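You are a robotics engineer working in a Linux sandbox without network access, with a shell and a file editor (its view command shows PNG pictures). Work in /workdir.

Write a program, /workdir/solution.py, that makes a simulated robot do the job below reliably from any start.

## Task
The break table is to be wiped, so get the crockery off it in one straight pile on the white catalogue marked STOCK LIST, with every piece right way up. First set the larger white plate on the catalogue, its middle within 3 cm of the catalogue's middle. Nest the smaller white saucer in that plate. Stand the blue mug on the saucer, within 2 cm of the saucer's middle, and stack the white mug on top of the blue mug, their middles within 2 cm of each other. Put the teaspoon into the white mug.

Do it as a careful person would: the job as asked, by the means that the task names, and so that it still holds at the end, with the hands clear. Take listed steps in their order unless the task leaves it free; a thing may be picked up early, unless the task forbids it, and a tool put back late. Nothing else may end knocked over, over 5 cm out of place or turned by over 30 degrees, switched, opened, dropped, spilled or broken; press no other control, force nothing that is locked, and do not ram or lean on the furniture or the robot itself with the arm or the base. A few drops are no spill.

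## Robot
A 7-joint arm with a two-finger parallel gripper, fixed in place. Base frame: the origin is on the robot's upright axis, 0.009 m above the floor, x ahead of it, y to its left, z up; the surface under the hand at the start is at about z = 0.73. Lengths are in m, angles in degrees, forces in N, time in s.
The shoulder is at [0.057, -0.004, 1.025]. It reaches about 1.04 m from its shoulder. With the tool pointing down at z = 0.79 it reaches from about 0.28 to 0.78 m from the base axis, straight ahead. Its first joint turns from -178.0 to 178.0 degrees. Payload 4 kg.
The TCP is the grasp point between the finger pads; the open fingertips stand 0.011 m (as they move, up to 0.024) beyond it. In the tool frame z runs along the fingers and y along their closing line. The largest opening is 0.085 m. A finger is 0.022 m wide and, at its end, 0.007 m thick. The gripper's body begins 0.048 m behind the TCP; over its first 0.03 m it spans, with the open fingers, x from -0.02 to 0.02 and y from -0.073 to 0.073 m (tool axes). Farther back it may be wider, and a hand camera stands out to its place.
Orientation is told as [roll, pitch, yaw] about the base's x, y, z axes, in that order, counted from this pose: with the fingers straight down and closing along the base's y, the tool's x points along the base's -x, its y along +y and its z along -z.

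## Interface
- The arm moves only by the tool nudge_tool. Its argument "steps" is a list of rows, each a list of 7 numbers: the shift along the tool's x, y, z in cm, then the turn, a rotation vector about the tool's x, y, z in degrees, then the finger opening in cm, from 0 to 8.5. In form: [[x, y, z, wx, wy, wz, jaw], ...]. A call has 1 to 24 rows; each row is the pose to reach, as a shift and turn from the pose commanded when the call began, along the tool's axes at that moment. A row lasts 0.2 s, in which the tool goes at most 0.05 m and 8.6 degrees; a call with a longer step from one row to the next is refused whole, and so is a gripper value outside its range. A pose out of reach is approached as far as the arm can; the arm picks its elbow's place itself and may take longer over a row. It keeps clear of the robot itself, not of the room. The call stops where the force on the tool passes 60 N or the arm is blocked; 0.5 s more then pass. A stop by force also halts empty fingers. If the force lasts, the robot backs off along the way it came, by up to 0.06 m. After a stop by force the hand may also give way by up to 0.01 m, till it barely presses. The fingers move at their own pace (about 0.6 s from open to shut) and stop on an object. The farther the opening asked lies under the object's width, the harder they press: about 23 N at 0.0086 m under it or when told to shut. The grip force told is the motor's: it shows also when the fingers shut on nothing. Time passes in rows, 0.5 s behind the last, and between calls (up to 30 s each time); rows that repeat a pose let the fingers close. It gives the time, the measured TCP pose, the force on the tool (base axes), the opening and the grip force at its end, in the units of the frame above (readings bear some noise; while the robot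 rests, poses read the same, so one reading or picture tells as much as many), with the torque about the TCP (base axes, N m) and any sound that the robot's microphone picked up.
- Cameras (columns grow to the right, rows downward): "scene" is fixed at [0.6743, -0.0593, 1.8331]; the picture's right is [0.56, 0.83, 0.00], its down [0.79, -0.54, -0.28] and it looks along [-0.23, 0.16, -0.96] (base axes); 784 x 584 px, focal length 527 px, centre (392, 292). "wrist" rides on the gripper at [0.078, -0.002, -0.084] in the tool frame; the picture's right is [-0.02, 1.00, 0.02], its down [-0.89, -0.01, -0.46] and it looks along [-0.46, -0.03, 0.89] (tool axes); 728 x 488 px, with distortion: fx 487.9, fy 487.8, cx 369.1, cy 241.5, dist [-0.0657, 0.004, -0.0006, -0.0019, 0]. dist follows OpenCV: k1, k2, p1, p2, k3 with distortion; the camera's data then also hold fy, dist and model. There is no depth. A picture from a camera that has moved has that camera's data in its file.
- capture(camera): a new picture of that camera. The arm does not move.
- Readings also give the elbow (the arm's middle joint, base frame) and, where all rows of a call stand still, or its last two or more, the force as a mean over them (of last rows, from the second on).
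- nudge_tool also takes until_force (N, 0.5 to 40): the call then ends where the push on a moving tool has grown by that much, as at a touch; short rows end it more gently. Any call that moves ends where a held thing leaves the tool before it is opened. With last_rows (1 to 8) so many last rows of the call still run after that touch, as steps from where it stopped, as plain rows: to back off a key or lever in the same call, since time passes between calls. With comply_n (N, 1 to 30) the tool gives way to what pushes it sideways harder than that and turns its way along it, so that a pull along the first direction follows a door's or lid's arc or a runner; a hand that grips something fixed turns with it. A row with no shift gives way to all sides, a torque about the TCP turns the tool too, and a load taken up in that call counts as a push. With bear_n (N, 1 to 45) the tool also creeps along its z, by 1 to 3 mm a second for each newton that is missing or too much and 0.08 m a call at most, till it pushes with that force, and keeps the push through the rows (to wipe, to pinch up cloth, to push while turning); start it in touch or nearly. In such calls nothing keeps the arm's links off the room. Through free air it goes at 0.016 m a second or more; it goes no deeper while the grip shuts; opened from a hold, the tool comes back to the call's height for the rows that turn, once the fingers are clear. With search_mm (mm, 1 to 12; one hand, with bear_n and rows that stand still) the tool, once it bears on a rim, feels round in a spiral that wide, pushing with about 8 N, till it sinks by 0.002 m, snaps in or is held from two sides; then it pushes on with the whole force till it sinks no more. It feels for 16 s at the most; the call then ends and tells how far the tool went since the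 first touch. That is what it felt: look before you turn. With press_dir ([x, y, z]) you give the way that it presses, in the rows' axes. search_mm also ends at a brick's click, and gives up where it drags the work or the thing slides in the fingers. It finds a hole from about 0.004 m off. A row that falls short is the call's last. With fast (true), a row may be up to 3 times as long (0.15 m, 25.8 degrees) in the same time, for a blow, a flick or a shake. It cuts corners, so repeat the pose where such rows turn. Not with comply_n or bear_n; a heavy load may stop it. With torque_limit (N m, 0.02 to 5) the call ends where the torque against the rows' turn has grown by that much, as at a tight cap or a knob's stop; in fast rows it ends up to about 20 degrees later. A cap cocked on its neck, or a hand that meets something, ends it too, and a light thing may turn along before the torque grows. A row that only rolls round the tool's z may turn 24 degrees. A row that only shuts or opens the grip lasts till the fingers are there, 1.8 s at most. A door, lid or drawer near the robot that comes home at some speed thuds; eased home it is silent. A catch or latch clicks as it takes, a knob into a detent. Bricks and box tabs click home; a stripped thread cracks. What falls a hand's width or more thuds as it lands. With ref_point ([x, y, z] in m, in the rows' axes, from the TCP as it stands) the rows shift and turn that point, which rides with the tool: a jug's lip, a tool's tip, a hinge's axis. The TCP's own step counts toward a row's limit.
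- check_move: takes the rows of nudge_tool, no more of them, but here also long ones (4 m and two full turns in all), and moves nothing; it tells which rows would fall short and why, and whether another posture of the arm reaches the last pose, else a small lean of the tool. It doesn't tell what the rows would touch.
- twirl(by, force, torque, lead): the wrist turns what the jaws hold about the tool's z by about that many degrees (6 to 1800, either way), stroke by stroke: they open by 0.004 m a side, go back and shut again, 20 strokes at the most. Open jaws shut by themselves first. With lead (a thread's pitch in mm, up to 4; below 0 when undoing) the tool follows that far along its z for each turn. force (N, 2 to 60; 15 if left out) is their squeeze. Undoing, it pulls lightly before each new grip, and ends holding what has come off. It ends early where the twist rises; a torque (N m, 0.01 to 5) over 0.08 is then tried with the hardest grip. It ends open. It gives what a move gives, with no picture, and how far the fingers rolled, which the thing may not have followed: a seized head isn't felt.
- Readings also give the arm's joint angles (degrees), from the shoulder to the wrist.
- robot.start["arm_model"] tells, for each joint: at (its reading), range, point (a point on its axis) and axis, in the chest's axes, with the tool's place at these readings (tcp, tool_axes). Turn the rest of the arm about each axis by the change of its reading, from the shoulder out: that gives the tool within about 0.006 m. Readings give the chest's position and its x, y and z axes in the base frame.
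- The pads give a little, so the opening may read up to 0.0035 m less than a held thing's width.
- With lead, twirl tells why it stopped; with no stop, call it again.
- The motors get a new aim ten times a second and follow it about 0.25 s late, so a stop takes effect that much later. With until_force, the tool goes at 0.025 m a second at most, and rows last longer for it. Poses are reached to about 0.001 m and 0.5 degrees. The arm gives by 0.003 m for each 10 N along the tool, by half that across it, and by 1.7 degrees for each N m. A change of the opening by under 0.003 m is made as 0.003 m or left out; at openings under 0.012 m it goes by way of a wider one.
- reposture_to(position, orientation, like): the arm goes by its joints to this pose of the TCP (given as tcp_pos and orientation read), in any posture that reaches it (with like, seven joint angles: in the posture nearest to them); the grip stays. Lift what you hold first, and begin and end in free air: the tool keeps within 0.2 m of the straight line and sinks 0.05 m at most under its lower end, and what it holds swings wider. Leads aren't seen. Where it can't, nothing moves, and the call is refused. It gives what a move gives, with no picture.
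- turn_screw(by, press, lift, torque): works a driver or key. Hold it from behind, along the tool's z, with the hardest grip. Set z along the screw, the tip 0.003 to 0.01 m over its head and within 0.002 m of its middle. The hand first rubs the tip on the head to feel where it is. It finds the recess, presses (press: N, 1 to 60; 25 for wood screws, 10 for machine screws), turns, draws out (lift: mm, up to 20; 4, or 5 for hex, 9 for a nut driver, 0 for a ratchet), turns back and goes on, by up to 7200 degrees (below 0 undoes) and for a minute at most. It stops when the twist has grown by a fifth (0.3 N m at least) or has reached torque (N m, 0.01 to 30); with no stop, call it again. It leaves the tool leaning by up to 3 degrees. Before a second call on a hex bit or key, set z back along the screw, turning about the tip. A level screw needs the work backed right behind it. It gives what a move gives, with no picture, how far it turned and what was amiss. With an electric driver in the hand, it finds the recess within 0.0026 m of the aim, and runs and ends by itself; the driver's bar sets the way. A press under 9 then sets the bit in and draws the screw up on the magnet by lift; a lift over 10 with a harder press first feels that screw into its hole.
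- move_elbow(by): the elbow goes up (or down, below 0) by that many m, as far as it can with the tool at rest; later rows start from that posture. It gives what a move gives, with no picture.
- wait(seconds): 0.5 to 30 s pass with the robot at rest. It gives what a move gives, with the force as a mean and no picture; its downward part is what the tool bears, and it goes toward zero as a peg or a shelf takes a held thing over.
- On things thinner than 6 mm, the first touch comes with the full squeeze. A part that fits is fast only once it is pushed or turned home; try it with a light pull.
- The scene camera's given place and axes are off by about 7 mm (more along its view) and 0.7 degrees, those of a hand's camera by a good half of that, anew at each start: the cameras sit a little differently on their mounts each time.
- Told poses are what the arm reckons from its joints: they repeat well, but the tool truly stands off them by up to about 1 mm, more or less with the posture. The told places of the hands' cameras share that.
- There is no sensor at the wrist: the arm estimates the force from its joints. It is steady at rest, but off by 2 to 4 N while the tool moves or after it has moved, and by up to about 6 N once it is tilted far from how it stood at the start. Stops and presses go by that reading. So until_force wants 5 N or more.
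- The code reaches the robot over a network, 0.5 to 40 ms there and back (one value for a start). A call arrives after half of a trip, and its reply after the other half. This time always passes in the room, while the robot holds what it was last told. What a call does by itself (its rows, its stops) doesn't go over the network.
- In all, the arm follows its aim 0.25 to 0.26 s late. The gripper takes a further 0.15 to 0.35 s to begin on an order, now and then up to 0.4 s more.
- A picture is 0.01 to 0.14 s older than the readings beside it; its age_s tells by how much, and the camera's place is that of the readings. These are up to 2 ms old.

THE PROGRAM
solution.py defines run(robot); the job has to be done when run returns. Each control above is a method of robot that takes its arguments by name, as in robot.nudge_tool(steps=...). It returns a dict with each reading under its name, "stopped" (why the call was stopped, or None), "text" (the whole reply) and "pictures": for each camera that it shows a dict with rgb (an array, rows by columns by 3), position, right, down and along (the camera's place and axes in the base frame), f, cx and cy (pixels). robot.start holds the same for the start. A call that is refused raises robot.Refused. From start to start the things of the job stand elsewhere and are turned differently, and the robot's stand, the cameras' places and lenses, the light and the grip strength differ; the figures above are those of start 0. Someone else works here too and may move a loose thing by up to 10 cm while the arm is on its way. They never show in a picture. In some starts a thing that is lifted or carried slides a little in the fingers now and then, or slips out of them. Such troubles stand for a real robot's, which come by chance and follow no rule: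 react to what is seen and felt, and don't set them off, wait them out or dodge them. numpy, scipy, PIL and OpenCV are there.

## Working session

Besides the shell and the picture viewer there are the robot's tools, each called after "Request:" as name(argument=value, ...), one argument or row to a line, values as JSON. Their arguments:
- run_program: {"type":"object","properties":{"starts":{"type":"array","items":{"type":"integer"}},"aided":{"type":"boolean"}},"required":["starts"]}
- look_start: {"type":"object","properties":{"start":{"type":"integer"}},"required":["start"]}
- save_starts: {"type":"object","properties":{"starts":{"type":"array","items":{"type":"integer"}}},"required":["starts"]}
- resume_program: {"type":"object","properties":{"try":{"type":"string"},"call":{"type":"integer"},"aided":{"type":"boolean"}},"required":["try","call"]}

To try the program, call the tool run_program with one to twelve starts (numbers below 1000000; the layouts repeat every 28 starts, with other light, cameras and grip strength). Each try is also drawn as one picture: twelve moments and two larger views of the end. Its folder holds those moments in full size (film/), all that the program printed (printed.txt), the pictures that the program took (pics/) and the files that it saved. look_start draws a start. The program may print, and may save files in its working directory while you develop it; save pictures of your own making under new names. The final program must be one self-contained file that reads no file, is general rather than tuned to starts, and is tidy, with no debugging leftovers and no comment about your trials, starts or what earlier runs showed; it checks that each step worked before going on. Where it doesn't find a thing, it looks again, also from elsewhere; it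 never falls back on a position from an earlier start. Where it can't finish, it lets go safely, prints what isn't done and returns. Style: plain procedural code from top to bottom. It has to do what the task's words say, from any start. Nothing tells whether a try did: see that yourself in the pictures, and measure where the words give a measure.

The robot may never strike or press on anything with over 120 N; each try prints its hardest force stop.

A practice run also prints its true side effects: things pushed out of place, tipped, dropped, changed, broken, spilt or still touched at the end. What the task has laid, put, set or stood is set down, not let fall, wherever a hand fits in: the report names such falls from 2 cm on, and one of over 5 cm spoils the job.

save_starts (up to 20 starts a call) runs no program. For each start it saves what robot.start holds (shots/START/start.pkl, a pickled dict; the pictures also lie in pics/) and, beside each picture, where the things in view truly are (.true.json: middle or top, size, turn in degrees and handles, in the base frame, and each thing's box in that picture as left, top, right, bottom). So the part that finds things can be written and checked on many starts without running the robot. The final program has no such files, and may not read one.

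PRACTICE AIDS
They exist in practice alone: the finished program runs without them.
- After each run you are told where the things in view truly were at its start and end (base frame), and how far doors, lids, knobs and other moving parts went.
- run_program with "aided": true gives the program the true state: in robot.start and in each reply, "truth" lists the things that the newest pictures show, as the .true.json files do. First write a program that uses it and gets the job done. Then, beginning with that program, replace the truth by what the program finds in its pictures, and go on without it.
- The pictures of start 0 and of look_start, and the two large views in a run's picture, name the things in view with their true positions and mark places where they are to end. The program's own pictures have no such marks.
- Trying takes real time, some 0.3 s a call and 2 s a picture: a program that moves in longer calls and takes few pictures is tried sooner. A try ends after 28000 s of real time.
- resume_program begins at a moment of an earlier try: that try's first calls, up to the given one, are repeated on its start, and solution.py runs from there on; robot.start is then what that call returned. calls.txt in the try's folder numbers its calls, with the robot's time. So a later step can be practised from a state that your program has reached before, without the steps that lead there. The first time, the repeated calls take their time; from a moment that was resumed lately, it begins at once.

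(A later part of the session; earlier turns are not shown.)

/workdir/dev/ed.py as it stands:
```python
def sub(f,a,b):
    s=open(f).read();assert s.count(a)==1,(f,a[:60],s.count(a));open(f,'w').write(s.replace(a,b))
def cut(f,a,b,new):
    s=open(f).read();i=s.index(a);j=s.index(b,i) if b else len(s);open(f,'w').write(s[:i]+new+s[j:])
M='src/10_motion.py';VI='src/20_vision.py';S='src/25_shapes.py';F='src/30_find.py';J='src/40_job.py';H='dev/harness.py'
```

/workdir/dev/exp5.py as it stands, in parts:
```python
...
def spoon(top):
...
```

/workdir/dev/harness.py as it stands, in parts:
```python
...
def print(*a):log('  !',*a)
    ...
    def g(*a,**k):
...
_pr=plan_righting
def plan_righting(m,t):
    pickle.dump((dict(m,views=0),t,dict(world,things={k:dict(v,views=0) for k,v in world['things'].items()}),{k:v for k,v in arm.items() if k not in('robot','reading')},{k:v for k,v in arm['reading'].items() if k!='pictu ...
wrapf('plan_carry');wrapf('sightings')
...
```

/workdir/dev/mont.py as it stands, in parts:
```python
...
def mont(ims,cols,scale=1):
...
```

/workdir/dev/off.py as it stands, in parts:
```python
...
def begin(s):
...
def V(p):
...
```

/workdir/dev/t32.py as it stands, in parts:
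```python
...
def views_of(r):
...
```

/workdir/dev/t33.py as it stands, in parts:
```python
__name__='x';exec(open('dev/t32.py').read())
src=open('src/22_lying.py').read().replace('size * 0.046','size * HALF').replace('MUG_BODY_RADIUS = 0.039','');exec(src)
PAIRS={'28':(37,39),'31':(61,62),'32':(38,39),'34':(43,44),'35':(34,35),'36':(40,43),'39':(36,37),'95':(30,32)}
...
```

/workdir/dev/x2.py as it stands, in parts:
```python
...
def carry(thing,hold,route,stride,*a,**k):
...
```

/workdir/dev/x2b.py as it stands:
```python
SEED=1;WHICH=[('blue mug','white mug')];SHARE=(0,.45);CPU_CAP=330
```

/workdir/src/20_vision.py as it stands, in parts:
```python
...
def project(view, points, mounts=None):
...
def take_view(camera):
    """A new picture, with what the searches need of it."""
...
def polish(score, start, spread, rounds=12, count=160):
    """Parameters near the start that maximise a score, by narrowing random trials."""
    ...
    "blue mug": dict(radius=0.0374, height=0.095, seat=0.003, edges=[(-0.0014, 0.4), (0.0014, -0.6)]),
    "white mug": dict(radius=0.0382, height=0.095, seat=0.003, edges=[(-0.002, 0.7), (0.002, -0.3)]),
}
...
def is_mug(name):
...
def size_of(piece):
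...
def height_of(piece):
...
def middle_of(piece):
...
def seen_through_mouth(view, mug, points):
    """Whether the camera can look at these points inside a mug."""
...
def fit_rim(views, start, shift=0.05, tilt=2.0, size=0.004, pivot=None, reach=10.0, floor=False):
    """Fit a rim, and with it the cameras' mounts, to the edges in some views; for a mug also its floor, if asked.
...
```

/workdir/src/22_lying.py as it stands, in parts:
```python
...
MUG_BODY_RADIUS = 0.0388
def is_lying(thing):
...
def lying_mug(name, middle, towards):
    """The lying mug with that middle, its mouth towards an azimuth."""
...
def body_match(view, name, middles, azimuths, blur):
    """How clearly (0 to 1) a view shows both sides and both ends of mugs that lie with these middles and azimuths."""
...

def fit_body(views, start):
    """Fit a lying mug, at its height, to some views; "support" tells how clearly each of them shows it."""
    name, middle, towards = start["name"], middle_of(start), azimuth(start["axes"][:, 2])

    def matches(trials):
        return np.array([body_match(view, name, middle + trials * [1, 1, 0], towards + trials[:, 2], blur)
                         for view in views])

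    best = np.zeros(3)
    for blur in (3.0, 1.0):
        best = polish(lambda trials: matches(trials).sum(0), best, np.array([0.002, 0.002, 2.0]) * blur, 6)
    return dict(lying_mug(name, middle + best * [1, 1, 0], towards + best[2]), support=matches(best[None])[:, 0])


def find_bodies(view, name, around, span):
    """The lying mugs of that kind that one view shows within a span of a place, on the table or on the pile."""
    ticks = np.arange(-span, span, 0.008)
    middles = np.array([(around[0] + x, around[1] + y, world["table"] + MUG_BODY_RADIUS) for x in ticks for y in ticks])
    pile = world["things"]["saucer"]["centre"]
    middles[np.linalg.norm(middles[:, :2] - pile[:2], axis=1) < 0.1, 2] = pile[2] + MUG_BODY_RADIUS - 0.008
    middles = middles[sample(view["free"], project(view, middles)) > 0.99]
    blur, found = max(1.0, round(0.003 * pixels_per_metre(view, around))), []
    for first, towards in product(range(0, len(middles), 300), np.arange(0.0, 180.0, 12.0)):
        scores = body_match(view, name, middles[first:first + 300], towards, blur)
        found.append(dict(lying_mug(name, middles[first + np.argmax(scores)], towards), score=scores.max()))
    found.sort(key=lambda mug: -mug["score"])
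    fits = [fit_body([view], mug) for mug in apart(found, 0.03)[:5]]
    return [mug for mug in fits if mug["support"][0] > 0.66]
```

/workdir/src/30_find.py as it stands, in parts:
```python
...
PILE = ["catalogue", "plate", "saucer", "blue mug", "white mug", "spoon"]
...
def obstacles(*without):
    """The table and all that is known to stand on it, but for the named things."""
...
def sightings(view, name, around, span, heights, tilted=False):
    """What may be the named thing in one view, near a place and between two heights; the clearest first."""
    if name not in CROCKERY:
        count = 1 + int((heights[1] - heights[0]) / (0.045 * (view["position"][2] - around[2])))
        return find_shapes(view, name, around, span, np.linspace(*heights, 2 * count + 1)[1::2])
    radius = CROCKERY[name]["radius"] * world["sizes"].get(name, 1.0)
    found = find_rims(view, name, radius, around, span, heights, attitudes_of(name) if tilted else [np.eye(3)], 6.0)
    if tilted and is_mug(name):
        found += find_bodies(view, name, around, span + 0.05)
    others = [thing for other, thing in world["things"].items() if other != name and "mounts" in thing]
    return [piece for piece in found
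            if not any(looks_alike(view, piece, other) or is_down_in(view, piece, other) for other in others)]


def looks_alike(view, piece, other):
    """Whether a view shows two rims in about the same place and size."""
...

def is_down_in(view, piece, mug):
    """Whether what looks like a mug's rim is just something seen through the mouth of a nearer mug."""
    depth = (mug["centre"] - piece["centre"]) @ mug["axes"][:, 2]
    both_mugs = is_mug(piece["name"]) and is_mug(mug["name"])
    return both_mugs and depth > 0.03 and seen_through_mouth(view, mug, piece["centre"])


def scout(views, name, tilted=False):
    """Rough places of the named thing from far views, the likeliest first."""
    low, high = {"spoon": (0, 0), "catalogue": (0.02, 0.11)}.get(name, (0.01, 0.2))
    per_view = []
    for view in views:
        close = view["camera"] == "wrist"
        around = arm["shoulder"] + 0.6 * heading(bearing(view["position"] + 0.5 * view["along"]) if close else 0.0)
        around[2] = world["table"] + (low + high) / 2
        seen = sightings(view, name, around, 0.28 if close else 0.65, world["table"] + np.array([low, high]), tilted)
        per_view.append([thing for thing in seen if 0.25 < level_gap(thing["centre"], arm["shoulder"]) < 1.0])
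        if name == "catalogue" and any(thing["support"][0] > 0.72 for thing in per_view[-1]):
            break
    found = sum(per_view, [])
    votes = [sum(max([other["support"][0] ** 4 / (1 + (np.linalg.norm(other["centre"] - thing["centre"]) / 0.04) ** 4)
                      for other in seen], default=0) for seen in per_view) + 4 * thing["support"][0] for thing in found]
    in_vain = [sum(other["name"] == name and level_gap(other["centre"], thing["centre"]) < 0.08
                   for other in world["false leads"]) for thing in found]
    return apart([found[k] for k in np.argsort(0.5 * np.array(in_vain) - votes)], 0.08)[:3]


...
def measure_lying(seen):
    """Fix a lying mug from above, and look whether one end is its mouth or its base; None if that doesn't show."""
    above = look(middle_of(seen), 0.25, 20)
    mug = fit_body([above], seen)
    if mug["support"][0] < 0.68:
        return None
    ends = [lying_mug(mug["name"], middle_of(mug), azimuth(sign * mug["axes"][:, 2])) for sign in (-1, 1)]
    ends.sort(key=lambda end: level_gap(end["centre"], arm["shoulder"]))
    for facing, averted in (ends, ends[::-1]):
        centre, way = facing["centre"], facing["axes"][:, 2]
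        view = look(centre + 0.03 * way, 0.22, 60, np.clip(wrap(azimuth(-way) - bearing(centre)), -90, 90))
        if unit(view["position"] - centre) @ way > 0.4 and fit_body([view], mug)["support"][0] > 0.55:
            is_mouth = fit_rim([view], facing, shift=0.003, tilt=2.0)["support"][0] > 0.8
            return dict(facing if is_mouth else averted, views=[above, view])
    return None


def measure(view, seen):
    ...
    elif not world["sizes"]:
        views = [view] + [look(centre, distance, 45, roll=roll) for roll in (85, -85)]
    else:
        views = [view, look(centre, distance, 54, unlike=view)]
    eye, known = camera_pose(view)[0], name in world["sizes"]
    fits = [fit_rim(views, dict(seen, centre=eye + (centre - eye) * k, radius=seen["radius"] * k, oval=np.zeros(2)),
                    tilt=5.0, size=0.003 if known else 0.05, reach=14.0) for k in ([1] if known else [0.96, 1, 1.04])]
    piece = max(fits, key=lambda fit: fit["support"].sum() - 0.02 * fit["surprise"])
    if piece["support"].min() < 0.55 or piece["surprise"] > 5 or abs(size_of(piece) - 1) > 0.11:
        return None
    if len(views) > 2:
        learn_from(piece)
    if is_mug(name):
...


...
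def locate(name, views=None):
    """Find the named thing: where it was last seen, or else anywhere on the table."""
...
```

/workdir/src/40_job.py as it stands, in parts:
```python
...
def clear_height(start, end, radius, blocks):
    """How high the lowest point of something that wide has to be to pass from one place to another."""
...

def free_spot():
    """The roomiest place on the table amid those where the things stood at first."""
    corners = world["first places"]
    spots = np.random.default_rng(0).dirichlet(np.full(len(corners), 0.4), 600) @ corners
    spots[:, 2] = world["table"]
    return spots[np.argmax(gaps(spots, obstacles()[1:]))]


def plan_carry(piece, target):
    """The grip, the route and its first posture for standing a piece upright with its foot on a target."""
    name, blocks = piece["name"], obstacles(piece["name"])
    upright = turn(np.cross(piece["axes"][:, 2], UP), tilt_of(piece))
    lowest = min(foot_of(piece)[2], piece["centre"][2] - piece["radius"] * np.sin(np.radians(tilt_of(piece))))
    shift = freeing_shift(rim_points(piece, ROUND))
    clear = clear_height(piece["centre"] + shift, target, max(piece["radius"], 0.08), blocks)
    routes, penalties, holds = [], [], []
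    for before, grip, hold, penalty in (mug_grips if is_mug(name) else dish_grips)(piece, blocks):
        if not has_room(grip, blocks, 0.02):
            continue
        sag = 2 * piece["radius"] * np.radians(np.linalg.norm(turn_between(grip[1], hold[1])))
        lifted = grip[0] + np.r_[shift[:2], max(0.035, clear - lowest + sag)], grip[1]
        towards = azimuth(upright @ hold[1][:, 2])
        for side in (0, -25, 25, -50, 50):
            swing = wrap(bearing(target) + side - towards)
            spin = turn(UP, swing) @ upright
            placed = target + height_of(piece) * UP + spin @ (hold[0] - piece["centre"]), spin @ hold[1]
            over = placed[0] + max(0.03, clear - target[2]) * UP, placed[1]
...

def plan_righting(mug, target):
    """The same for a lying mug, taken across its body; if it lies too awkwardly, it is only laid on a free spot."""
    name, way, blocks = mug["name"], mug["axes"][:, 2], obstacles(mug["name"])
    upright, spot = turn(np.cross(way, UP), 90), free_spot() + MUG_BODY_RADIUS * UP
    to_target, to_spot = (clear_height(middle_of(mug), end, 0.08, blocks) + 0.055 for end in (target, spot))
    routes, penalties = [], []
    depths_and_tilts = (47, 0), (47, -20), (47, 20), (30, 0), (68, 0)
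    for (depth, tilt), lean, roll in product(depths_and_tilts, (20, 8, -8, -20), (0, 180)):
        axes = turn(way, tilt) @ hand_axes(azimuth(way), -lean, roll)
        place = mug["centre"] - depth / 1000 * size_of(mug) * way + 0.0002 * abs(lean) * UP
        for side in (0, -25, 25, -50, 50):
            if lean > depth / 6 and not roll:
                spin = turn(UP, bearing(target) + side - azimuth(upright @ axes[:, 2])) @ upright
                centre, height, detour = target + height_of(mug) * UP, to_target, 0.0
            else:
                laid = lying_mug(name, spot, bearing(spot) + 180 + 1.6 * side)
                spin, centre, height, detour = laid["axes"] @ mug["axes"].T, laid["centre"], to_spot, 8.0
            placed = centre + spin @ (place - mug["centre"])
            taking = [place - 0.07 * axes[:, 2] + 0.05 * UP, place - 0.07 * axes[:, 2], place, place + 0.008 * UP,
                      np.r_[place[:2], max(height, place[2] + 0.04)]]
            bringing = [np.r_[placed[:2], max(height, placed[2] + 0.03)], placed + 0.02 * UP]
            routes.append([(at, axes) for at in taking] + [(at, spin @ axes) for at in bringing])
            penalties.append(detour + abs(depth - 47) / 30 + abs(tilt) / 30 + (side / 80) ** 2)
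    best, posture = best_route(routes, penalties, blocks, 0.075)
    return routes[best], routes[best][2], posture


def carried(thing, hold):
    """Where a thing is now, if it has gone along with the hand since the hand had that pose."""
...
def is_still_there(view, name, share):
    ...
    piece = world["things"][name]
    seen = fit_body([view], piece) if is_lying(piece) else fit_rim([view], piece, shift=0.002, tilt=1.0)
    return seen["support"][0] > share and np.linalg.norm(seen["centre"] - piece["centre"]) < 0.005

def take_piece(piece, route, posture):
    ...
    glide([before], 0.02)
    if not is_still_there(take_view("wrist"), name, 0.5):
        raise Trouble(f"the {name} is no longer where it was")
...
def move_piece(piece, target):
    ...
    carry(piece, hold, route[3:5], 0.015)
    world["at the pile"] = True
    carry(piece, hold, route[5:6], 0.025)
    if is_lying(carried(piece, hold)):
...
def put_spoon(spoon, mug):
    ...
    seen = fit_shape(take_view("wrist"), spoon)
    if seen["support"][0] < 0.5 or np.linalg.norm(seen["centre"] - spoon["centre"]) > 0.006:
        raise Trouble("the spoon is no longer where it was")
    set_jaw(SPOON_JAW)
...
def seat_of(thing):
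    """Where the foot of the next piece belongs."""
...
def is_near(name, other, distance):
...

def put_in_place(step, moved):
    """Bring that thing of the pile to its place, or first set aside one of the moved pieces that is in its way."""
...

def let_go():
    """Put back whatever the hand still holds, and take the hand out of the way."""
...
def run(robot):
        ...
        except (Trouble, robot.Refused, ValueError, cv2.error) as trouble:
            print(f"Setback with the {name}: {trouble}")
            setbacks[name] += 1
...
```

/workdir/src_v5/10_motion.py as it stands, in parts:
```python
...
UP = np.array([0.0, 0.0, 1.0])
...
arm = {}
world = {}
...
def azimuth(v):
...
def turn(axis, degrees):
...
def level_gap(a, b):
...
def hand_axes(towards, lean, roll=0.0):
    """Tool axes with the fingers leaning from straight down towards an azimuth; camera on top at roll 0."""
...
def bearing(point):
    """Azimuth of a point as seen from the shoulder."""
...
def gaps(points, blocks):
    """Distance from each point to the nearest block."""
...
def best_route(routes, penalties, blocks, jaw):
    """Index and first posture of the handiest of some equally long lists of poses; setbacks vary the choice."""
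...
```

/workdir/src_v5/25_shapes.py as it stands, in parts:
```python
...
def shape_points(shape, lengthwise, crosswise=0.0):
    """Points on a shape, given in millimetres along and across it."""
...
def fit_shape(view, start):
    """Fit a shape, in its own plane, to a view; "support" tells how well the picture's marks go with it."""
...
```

```bash
cd /workdir; f(){ sed -n '/DROP/,$p' runs/034_start$1/log.txt | grep -v 'reposture\|send\|slow\|route\|FAILED\|spot\|measure.* \(plate\|saucer\|blue\)' | sed -n "$2p" | cut -c1-150 | sed 's/  */ /g; s/Setback with the//; s/white mug/W/g'; }; f 35 2,22; echo; f 36 2,10; echo; f 39 8,26
```

```text
 333.0 !  W: the W slipped out of the fingers
 363.5 measure 38 W [0.863, -0.161, 0.755] err [-1.2 14.2 -7.3] tilt 90.0/89 yaw 90 sup None su 0.0 size 0.952
 484.2 measure 50 W [0.863, -0.16, 0.755] err [-1.1 14.4 -7.3] tilt 90.0/89 yaw 91 sup None su 0.0 size 0.952
 484.2 ! R lay
 539.9 measure 54 W [0.713, -0.317, 0.755] err [-12.5 4. -7.3] tilt 90.0/89 yaw 89 sup None su 0.0 size 0.952
 585.1 measure 62 W [0.712, -0.317, 0.755] err [-13.1 4.2 -7.3] tilt 90.0/89 yaw 89 sup None su 0.0 size 0.952
 585.1 ! R direct
 592.6 !  W: the W is no longer where it was
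 615.3 measure 66 W [0.712, -0.318, 0.755] err [-13. 3.5 -7.3] tilt 90.0/89 yaw 89 sup None su 0.0 size 0.952
 615.3 ! R direct
 633.6 !  W: the W is no longer where it was
 664.4 measure 70 W [0.713, -0.317, 0.755] err [-12.8 4.1 -7.3] tilt 90.0/89 yaw 89 sup None su 0.0 size 0.952
 664.4 ! R direct
 685.5 ~ take_piece mug1 world [ 3. -2. 0.] hand [-1. 4. 1.] yaw -20.0 -22.0 tilt 89 89
 696.0 held 74 W [0.734, 0.055, 1.008] err [ 5.9 -1.1 -0.2] tilt 2.3/1 yaw 62 sup [0.87] su 0.2 size 0.952 | expected err [-1.7 1.8 -0.3] til
 700.6 held 75 W [0.73, 0.058, 0.981] err [ 5.5 -1.6 -0.7] tilt 0.2/2 yaw 60 sup [0.9] su 0.0 size 0.952 | expected err [ 5.3 -1.4 -0.2] tilt 
 706.3 ~ set_down mug1 world [ 5. -3. -7.] hand [-6. 1. 7.] yaw -63.0 -62.0 tilt 2 13
 726.7 measure 76 W [0.738, 0.048, 0.968] err [ 3.1 -0.8 4.8] tilt 13.2/13 yaw -0 sup [1. 1.] su 2.2 size 0.951
 764.1 measure 81 W [0.739, 0.049, 0.968] err [ 3.8 -0. 5.1] tilt 12.9/13 yaw -1 sup [1. 1.] su 2.2 size 0.950
 782.0 ~ take_piece mug1 world [3. 3. 0.] hand [ 3. -2. 2.] yaw -62.0 -58.0 tilt 13 14
 785.5 held 84 W [0.731, 0.06, 0.996] err [ 2.3 0.7 -1. ] tilt 1.0/1 yaw -3 sup [0.98 1. ] su 0.1 size 0.950 | expected err [ 1.7 -1.6 2.2]

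 277.0 !  W: the W slipped out of the fingers
 351.4 measure 42 W [0.818, 0.258, 0.766] err [-13.7 5.3 -7.1] tilt 90.0/89 yaw 88 sup None su 0.0 size 0.968
 576.2 measure 78 W [0.818, 0.258, 0.766] err [-13.6 4.7 -7.1] tilt 90.0/89 yaw 89 sup None su 0.0 size 0.968
 576.2 ! R lay
 645.1 measure 82 W [0.702, 0.063, 0.766] err [-14.8 -1.9 -7.1] tilt 90.0/89 yaw 90 sup None su 0.0 size 0.968
 693.2 measure 90 W [0.702, 0.063, 0.766] err [-14.8 -2. -7.1] tilt 90.0/89 yaw 89 sup None su 0.0 size 0.968
 693.2 ! R direct
 713.1 !  W: the W is no longer where it was
 734.7 measure 94 W [0.702, 0.063, 0.766] err [-15. -2.2 -7.1] tilt 90.0/89 yaw 90 sup None su 0.0 size 0.968

 517.1 ! R lay
 552.4 ~ None mug1 world [-5. 3. -4.] hand [-5. 2. 4.] yaw 56.0 54.0 tilt 87 94
 586.9 measure 63 W [0.623, 0.08, 0.759] err [-11.7 -12.2 -14.7] tilt 90.0/94 yaw 91 sup None su 0.0 size 0.984
 635.2 measure 71 W [0.7, 0.027, 0.759] err [-11.3 -12.7 -14.7] tilt 90.0/94 yaw -89 sup None su 0.0 size 0.984
 635.2 ! R direct
 652.0 ~ take_piece mug1 world [-37. 8. -5.] hand [-143. 74. -209.] yaw 54.0 55.0 tilt 94 89
 652.0 ~ take_piece teaspoon world [4. 3. 0.] hand [-107. 55. -219.] yaw -91.0 -96.0 tilt 24 18
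 653.7 ~ take_piece mug1 world [-60. 0. 0.] hand [-56. 35. -41.] yaw 55.0 51.0 tilt 89 89
 653.7 !  W: the W is no longer where it was
 844.7 measure 96 W [0.712, 0.338, 0.897] err [-6.4 -4.1 10.3] tilt 2.7/0 yaw 3 sup [0.72 0.68] su 3.0 size 0.986
 864.1 ~ take_piece mug0 world [-1. -4. 1.] hand [-3. 4. -1.] yaw -109.0 -103.0 tilt 0 1
 868.3 held 99 W [0.719, 0.341, 0.997] err [-14.5 -1.5 1.9] tilt 14.1/3 yaw -5 sup [0.88 0.58] su 0.3 size 0.986 | expected err [-4. -0.5 
 873.4 held 100 W [0.718, 0.34, 0.992] err [-15.1 -5.2 2.3] tilt 4.5/17 yaw -7 sup [0.9 0.45] su 0.2 size 0.986 | expected err [-14.4 -1.
 883.3 held 101 W [0.718, 0.339, 0.964] err [-17.2 -5.6 3.8] tilt 1.1/20 yaw -7 sup [0.9 0.3] su 0.1 size 0.986 | expected err [-17.1 -4.7
 883.3 !  W: nothing bore the W
 893.2 ~ let_go mug0 world [ 3. 1. -99.] hand [2. 0. 3.] yaw -103.0 -103.0 tilt 2 5
 897.9 ~ let_go mug0 world [ 3. 0. -3.] hand [1. 1. 4.] yaw -103.0 -105.0 tilt 5 0
 921.4 measure 102 W [0.726, 0.337, 0.896] err [-6.1 -2.1 10.8] tilt 11.9/0 yaw -3 sup [0.68 0.59] su 4.9 size 0.988
 981.9 measure 111 W [0.72, 0.337, 0.893] err [-2.8 1.5 6.2] tilt 0.9/0 yaw 3 sup [0.62 0.62] su 2.9 size 0.986
```

```bash
cd /workdir && grep 'spoon\|table' runs/034_start35/log.txt | grep -v 'slow\|send' | sed -n 1,9p | cut -c1-140 | sed 's/  */ /g'; grep -h 'measure.*spoon' runs/031_start91/log.txt | cut -c1-140; cat > dev/t36.py <<'E'
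__name__='x';exec(open('dev/t32.py').read())
ims=[]
for r,name in(('034_start35','white mug'),('034_start36','white mug'),('034_start31','white mug'),('034_start34','blue mug')):
    P=pickle.load(open(f'runs/{r}/p.pkl','rb'));o=[]
    for k,v,m,w,t in views_of(r):
        if P[k]['tag']=='take_piece' and len(o)<3:
            m[2]=world['table']+.0388;f=fit_body([V(P[k-2])],lying_mug(name,m,azimuth(w)));v=V(P[k]);g=fit_body([v],f);o.append(f"{k} {g['support']} {((g['centre']-f['centre'])@f['axes']*1e3).round()}")
    print(r,*o)
P=pickle.load(open('runs/034_start35/p.pkl','rb'));begin(7)
k=[k for k,p in enumerate(P) if p['tag']=='put_spoon'][0];t=[t for t in P[k]['truth'] if 'spoon' in t['name']][0];print(t,[round(p['table'],4) for p in P[::12]])
for j in(k-2,k-1,k):
    v=V(P[j]);s=dict(name='spoon',centre=np.r_[t['centre'][:2],world['table']],axes=turn(UP,t['yaw']),size=.97)
    f=max((fit_shape(v,dict(s,axes=s['axes']@turn(UP,a))) for a in(0,180)),key=lambda f:f['support'][0]);print(j,f['support'],(f['centre']-s['centre'])*1e3,f['size'])
    im=v['rgb'][:,:,::-1].copy()
    for x,y in project(v,shape_points(f,np.arange(-70,71,10.))):cv2.circle(im,(round(x),round(y)),2,(0,0,255),-1)
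    ims.append(im)
cv2.imwrite('pics/m.png',mont(ims,3,.5))
E
python3 dev/t36.py
```

```text
 27.8 table 0.7067 [0.716]
 27.8 spot spoon ['spoon [0.562, -0.224, 0.707] err [ 5.2 9.6 -9.3] tilt 0.0/0 yaw 1 sup [0.86] su 0.0 size 0.996'] 3
 77.8 table 0.7177 [0.716]
 833.4 measure 88 spoon [0.558, -0.235, 0.716] err [ 0.7 -1.2 0.2] tilt 0.0/0 yaw -0 sup [0.85] su 0.0 size 0.956
 853.9 ! Setback with the spoon: the spoon is no longer where it was
 882.4 measure 91 spoon [0.558, -0.235, 0.716] err [ 0.8 -1.5 0.2] tilt 0.0/0 yaw -1 sup [0.85] su 0.0 size 0.958
 901.5 ! Setback with the spoon: the spoon is no longer where it was
 927.7 measure 94 spoon [0.557, -0.235, 0.716] err [ 0.2 -1.1 0.2] tilt 0.0/0 yaw -0 sup [0.84] su 0.0 size 0.947
 945.5 ! Setback with the spoon: the spoon is no longer where it was
 428.1 measure 49 spoon [0.556, -0.233, 0.714] err [-1.1  1.3 -1.7] tilt 0.0/0 yaw -1 sup [0.85] su 0.0 size 0.960
034_start35 53 [0.59] [-0.  1. -1.] 65 [0.54] [0. 2. 8.] 69 [0.48] [0. 4. 7.]
034_start36 81 [0.63] [-0.  1. -0.] 93 [0.65] [ 0. -1.  9.] 97 [0.59] [ 0. -1.  7.]
034_start31 48 [0.8] [-0. -0. -0.] 60 [0.79] [-0. -2. -1.]
034_start34 43 [0.86] [-0. -0. -0.]
{'name': 'teaspoon', 'centre': [0.557, -0.234, 0.723], 'size': [0.135, 0.028, 0.014], 'yaw': -104.0, 'tilt': 0, 'foot_top_z': [0.716, 0.729], 'handles': [[0.561, -0.215, 0.722]]} [np.float64(0.7497), np.float64(0.7177), np.float64(0.7177), np.float64(0.7169), np.float64(0.7162), np.float64(0.7162), np.float64(0.7162), np.float64(0.7162), np.float64(0.7162)]
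88 [0.85] [ 0.32 -0.08  0.  ] 0.9524293975280013
89 [0.73] [ 0.44 -2.37  0.  ] 0.9645509590665652
90 [0.85] [0.56 6.23 0.  ] 0.9624221985706786
```

View /workdir/pics/m.png

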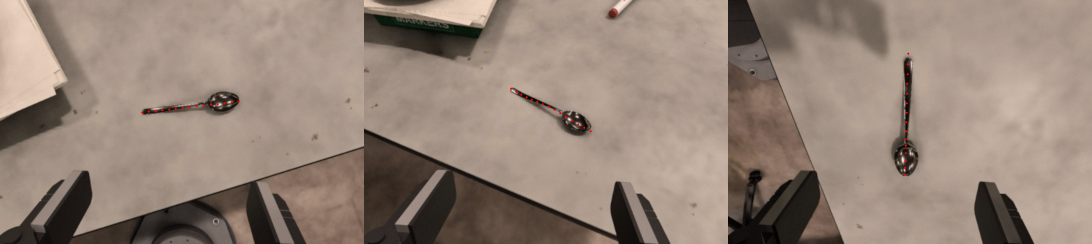

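```bash
cd /workdir && python3 - <<'E'
exec(open('dev/ed.py').read())
sub(J,'''    if seen["support"][0] < 0.5 or np.linalg.norm(seen["centre"] - spoon["centre"]) > 0.006:
''','''    along, across, _ = np.abs((seen["centre"] - spoon["centre"]) @ spoon["axes"])
    if seen["support"][0] < 0.5 or along > 0.012 or across > 0.006:
''')
sub(J,'''    seen = fit_body([view], piece) if is_lying(piece) else fit_rim([view], piece, shift=0.002, tilt=1.0)
''','''    if is_lying(piece):
        seen = fit_body(view, piece)
        return seen["support"][0] > share and abs((middle_of(seen) - middle_of(piece)) @ piece["axes"][:, 1]) < 0.004
    seen = fit_rim([view], piece, shift=0.002, tilt=1.0)
''')
sub(J,'''take_view("wrist"), name, 0.5):''','''take_view("wrist"), name, 0.35 if world["setbacks"] else 0.5):''')
cut(J,'def plan_righting','def carried(','''def plan_righting(mug, target):
    """The same for a lying mug, taken across its body; one that lies too awkwardly is only laid down more handily."""
    name, way, blocks = mug["name"], mug["axes"][:, 2], obstacles(mug["name"])
    upright, height = turn(np.cross(way, UP), 90), clear_height(middle_of(mug), target, 0.08, blocks) + 0.055
    routes, penalties = [], []
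    depths_and_tilts = (47, 0), (47, -20), (47, 20), (30, 0), (68, 0)
    for (depth, tilt), lean, roll in product(depths_and_tilts, (20, 8, -8, -20), (0, 180)):
        axes = turn(way, tilt) @ hand_axes(azimuth(way), -lean, roll)
        place = mug["centre"] - depth / 1000 * size_of(mug) * way + 0.0002 * abs(lean) * UP
        before = place - 0.07 * axes[:, 2]
        taking = [before + 0.05 * UP, before, place, place + 0.008 * UP, np.r_[place[:2], max(height, place[2] + 0.04)]]
        for side in (0, -25, 25, -50, 50):
            if lean == 20 and not roll:
                spin = turn(UP, bearing(target) + side - azimuth(upright @ axes[:, 2])) @ upright
                centre, detour = target + height_of(mug) * UP, 0.0
            else:
                laid = lying_mug(name, target + MUG_BODY_RADIUS * UP, bearing(target) + 180 + 1.6 * side)
                spin, centre, detour = laid["axes"] @ mug["axes"].T, laid["centre"], 12.0
            placed = centre + spin @ (place - mug["centre"])
            bringing = [np.r_[placed[:2], height], placed + 0.015 * UP]
            routes.append([(at, axes) for at in taking] + [(at, spin @ axes) for at in bringing])
            penalties.append(detour + abs(depth - 47) / 30 + abs(tilt) / 30 + (side / 80) ** 2)
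    best, posture = best_route(routes, penalties, blocks, 0.075)
    return routes[best], routes[best][2], posture


''')
sub(J,'''    world["at the pile"] = True
    carry(piece, hold, route[5:6]''','''    world["at the pile"] |= level_gap(target, world["things"]["catalogue"]["centre"]) < 0.13
    carry(piece, hold, route[5:6]''')
s=open(J).read();cut(J,'def free_spot','def plan_carry','')
cut(J,'def put_in_place','def let_go','''def free_spot():
    """The roomiest place on the table amid those where the things stood at first."""
    if "spoon" not in world["things"]:
        locate("spoon")
    corners = world["first places"]
    spots = np.random.default_rng(world["setbacks"]).dirichlet(np.full(len(corners), 0.4), 600) @ corners
    spots[:, 2] = world["table"]
    too_near = np.maximum(0, 0.6 - np.linalg.norm((spots - arm["shoulder"])[:, :2], axis=1))
    return spots[np.argmax(gaps(spots, obstacles()[1:]) - 0.5 * too_near)]


def put_in_place(step, moved):
    """Bring that thing of the pile to its place; or first right it, or set aside a moved piece that is in its way."""
    name, things = PILE[step], world["things"]
    in_the_way = [later for later in PILE[step + 1:-1] if later in moved and is_near(later, "catalogue", 0.13)]
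    if in_the_way:
        move_piece(locate(in_the_way[-1]), free_spot())
    elif name == "spoon":
        put_spoon(locate(name), things["white mug"])
    elif is_lying(things[name]):
        move_piece(things[name], free_spot())
    else:
        move_piece(things[name], seat_of(things[PILE[step - 1]]))


''')
L='src/22_lying.py'
cut(L,'def fit_body','def find_bodies','''def fit_body(view, start):
    """Fit a lying mug, at its height, to a view; "support" tells how clearly it shows."""
    name, middle, towards = start["name"], middle_of(start), azimuth(start["axes"][:, 2])

    def match(trials):
        return body_match(view, name, middle + trials * [1, 1, 0], towards + trials[:, 2], blur)

    best = np.zeros(3)
    for blur in (3.0, 1.0):
        best = polish(match, best, np.array([0.002, 0.002, 2.0]) * blur, 6)
    return dict(lying_mug(name, middle + best * [1, 1, 0], towards + best[2]), support=match(best[None]))


''')
sub(L,'fit_body([view], mug)','fit_body(view, mug)')
sub(F,'fit_body([above], seen)','fit_body(above, seen)');sub(F,'fit_body([view], mug)','fit_body(view, mug)')
sub(F,'''    others = [thing for other, thing in world["things"].items() if other != name and "mounts" in thing]
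    return [piece for piece in found
            if not any(looks_alike(view, piece, other) or is_down_in(view, piece, other) for other in others)]
''','''    return [piece for piece in found if not is_another(view, piece)]


def is_another(view, piece):
    """Whether what a view shows as a piece is better explained by another one, already measured."""
    return any(looks_alike(view, piece, other) or is_mug(piece["name"]) and is_mug(name) and is_in(view, piece, other)
               for name, other in world["things"].items() if name != piece["name"] and "mounts" in other)
''')
cut(F,'def is_down_in','def scout','''def is_in(view, piece, mug):
    """Whether what looks like a mug's rim lies in the mouth of another mug, or is something seen through that."""
    offset = mug["centre"] - piece["centre"]
    is_deeper = offset @ mug["axes"][:, 2] > 0.03
    return np.linalg.norm(offset) < 0.035 or is_deeper and seen_through_mouth(view, mug, piece["centre"])
''')
sub(F,'''    if piece["support"].min() < 0.55 or piece["surprise"] > 5 or abs(size_of(piece) - 1) > 0.11:
        return None''','''    is_doubtful = piece["support"].min() < 0.55 or piece["surprise"] > 5 or abs(size_of(piece) - 1) > 0.11
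    if is_doubtful or is_another(view, piece):
        return None''')
sub(H,"""'direct' if level_gap(r[0][6][0],t)<.03 else 'lay'""","""'up' if r[0][6][1][2,2]>-.6 else 'lay'""")
E
cat > dev/t37.py <<'E'
exec(open('dev/off.py').read())
for f in sorted(glob.glob('runs/034_*/right*.pkl')):
    m,t,w,a,r=pickle.load(open(f,'rb'));world.update(w);arm.update(a,reading=r)
    if 'spoon' not in world['things']:world['things']['spoon']=dict(name='spoon',centre=np.array([.704,.084,.72]),axes=turn(UP,-90),size=1.)
    t=free_spot();o=''
    for i in range(2):
        try:
            R,h,q=plan_righting(m,t);up=R[6][1][2,2]>-.6;o+='U' if up else 'l'
            if up:break
            sp=R[6][1]@h[1].T;m=world['things'][m['name']]=lying_mug(m['name'],t+.0388*UP,azimuth(sp@m['axes'][:,2]));t=free_spot()
        except Trouble as e:o+='-';break
    print(f[14:16]+':'+o,end=' ')
E
python3 dev/t37.py; awk 'length>120' src/*.py; sed -i 's/CPU_CAP=330/CPU_CAP=260/' dev/x2b.py; sh dev/mk.sh dev/harness.py dev/x2.py dev/x2b.py
```

```text
31:lU 31:U 34:U 35:lU 35:U 35:U 35:U 36:U 36:U 36:U 36:lU 36:U 36:U 39:U 39:lU 39:lU 39:U 95:- 95:- 95:- 95:U 95:U 95:U 1803 solution.py
```

Request:
run_program(
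  starts=[35,36,39,95,41,46],
  aided=true,
)

```text
start 35: the program ran to its end; ended at 1006 s after 357 calls; force stops 0; side effects: none; picture: runs/035_start35/film.png
truly, at the start (base frame, m): side plate middle [0.679, -0.355, 0.818], turned -91.0 degrees; stock catalogue middle [0.719, 0.052, 0.769], turned -83.0 degrees; saucer middle [0.505, 0.307, 0.816], turned -91.0 degrees; mug middle [0.504, 0.29, 0.762], turned -91.0 degrees; mug middle [0.679, -0.372, 0.762], turned -91.0 degrees; teaspoon middle [0.557, -0.234, 0.723], turned -104.0 degrees; marker box middle [0.704, 0.033, 0.74], turned -83.0 degrees
truly, at the end (base frame, m): side plate middle [0.724, 0.056, 0.785], turned -60.0 degrees; stock catalogue middle [0.72, 0.053, 0.77], turned -82.0 degrees; saucer middle [0.724, 0.057, 0.791], turned -136.0 degrees; mug middle [0.721, 0.04, 0.834], turned -97.0 degrees; mug middle [0.742, 0.06, 0.921], turned 9.0 degrees; teaspoon middle [0.743, 0.069, 0.943], turned -147.0 degrees
DROP white mug 0.43 [0.707, -0.196, 0.95] 1|R lay|white mug: the white mug is no longer where it was|R lay|white mug: the fingers met something on their way to the white mug|R lay|R up|white mug: the white mug is no longer where it was|Done.|VERDICT ok [5, 1, 1, 2, 22] [15, 6, 43, 87, 22] [0, 0, 0, 0, 4, 63] cpu 140

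start 36: the program ran to its end; ended at 835 s after 312 calls; force stops 0; side effects: none; picture: runs/035_start36/film.png
truly, at the start (base frame, m): side plate middle [0.704, 0.009, 0.828], turned -83.0 degrees; stock catalogue middle [0.69, 0.419, 0.779], turned -75.0 degrees; saucer middle [0.443, 0.644, 0.827], turned -83.0 degrees; mug middle [0.445, 0.626, 0.772], turned -83.0 degrees; mug middle [0.706, -0.008, 0.772], turned -83.0 degrees; teaspoon middle [0.597, 0.22, 0.733], turned -9.0 degrees
truly, at the end (base frame, m): side plate middle [0.693, 0.421, 0.796], turned -18.0 degrees; stock catalogue middle [0.69, 0.419, 0.781], turned -75.0 degrees; saucer middle [0.691, 0.421, 0.802], turned -111.0 degrees; mug middle [0.689, 0.405, 0.845], turned -101.0 degrees; mug middle [0.709, 0.427, 0.933], turned 16.0 degrees; teaspoon middle [0.702, 0.442, 0.954], turned -120.0 degrees; pencil box middle [0.619, 0.703, 0.8], turned 25.0 degrees
DROP white mug 0.33 [0.83, 0.204, 0.756] 89|R lay|R up|Done.|VERDICT ok [4, 2, 2, 0, 22] [15, 6, 43, 88, 21] [0, 0, 0, 0, 3, 63] cpu 143

start 39: the program ran to its end; ended at 794 s after 292 calls; force stops 0; side effects: marker was pushed out of place; picture: runs/035_start39/film.png
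truly, at the start (base frame, m): side plate middle [0.707, -0.073, 0.824], turned -86.0 degrees; stock catalogue middle [0.71, 0.34, 0.774], turned -78.0 degrees; saucer middle [0.471, 0.577, 0.822], turned -85.0 degrees; mug middle [0.472, 0.56, 0.767], turned -86.0 degrees; mug middle [0.709, -0.091, 0.767], turned -86.0 degrees; teaspoon middle [0.704, 0.084, 0.728], turned -90.0 degrees
truly, at the end (base frame, m): side plate middle [0.717, 0.343, 0.791], turned -13.0 degrees; stock catalogue middle [0.71, 0.34, 0.776], turned -78.0 degrees; saucer middle [0.72, 0.345, 0.797], turned -120.0 degrees; mug middle [0.715, 0.328, 0.84], turned -110.0 degrees; mug middle [0.735, 0.335, 0.93], turned -35.0 degrees; teaspoon middle [0.733, 0.362, 0.952], turned -123.0 degrees
DROP white mug 0.02 [0.871, 0.009, 0.751] 89|R lay|R up|white mug: the white mug is no longer where it was|Done.|VERDICT ok [8, 4, 1, 1, 21] [15, 6, 43, 90, 22] [0, 0, 0, 0, 1, 65] cpu 158

start 95: the program ran to its end; ended at 525 s after 178 calls; force stops 0; side effects: mug broken; mug was dropped, not set down; picture: runs/035_start95/film.png
truly, at the start (base frame, m): side plate middle [0.707, -0.073, 0.824], turned -86.0 degrees; stock catalogue middle [0.71, 0.34, 0.774], turned -78.0 degrees; saucer middle [0.471, 0.577, 0.822], turned -85.0 degrees; mug middle [0.472, 0.56, 0.767], turned -86.0 degrees; mug middle [0.709, -0.091, 0.767], turned -86.0 degrees; teaspoon middle [0.704, 0.084, 0.728], turned -90.0 degrees
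truly, at the end (base frame, m): 
blue mug: the blue mug is no longer where it was|DROP blue mug 0.13 [0.558, 0.512, 0.907] 6|blue mug: the blue mug is not to be seen|ENOUGH cpu cap|VERDICT BAD [4, 4, 139103, 138688, 157] [15, 6, -60795, 60765, -39] [0, 0, 0, 78, 0, 0] cpu 351

start 41: the program ran to its end; ended at 483 s after 179 calls; force stops 0; side effects: mug tipped; mug was dropped, not set down; mug was let fall 12 cm into its place; picture: runs/035_start41/film.png
truly, at the start (base frame, m): side plate middle [0.712, -0.06, 0.849], turned -87.0 degrees; stock catalogue middle [0.725, 0.369, 0.798], turned -79.0 degrees; saucer middle [0.482, 0.621, 0.847], turned -87.0 degrees; mug middle [0.483, 0.602, 0.79], turned -87.0 degrees; mug middle [0.713, -0.078, 0.79], turned -87.0 degrees; teaspoon middle [0.503, 0.138, 0.749], turned -125.0 degrees
truly, at the end (base frame, m): side plate middle [0.728, 0.386, 0.815], turned -89.0 degrees; stock catalogue middle [0.721, 0.382, 0.799], turned -80.0 degrees; saucer middle [0.736, 0.388, 0.822], turned -104.0 degrees; mug middle [0.573, 0.59, 0.799], turned -161.0 degrees; mug middle [0.713, -0.078, 0.79], turned -87.0 degrees
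met something on their way to the blue mug|R lay|blue mug: the fingers met something on their way to the blue mug|R lay|blue mug: the fingers met something on their way to the blue mug|R lay|blue mug: the fingers met something on their way to the blue mug|blue mug: no room for the hand|Not done, not in place: blue mug, white mug, spoon|VERDICT BAD [8, 8, 448, 667, 466] [16, 7, -32, 9, -50] [0, 0, 0, 0, 89, 0] cpu 111

start 46: the program ran to its end; ended at 777 s after 263 calls; force stops 0; side effects: none; picture: runs/035_start46/film.png
truly, at the start (base frame, m): side plate middle [0.637, -0.414, 0.829], turned -89.0 degrees; stock catalogue middle [0.668, -0.005, 0.78], turned -81.0 degrees; saucer middle [0.447, 0.246, 0.827], turned -90.0 degrees; mug middle [0.447, 0.229, 0.773], turned -89.0 degrees; mug middle [0.637, -0.431, 0.773], turned -89.0 degrees; teaspoon middle [0.479, -0.083, 0.734], turned 2.0 degrees; marker box middle [0.653, -0.025, 0.751], turned -81.0 degrees
truly, at the end (base frame, m): side plate middle [0.666, 0.0, 0.797], turned -24.0 degrees; stock catalogue middle [0.669, -0.004, 0.781], turned -83.0 degrees; saucer middle [0.668, -0.001, 0.803], turned -141.0 degrees; mug middle [0.666, -0.018, 0.845], turned -102.0 degrees; mug middle [0.679, -0.017, 0.933], turned -59.0 degrees; teaspoon middle [0.678, -0.02, 0.955], turned 120.0 degrees
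DROP blue mug 0.38 [0.517, 0.166, 0.773] 0|Done.|VERDICT ok [5, 2, 2, 1, 20] [16, 6, 42, 88, 22] [0, 0, 0, 0, 2, 63] cpu 195
```

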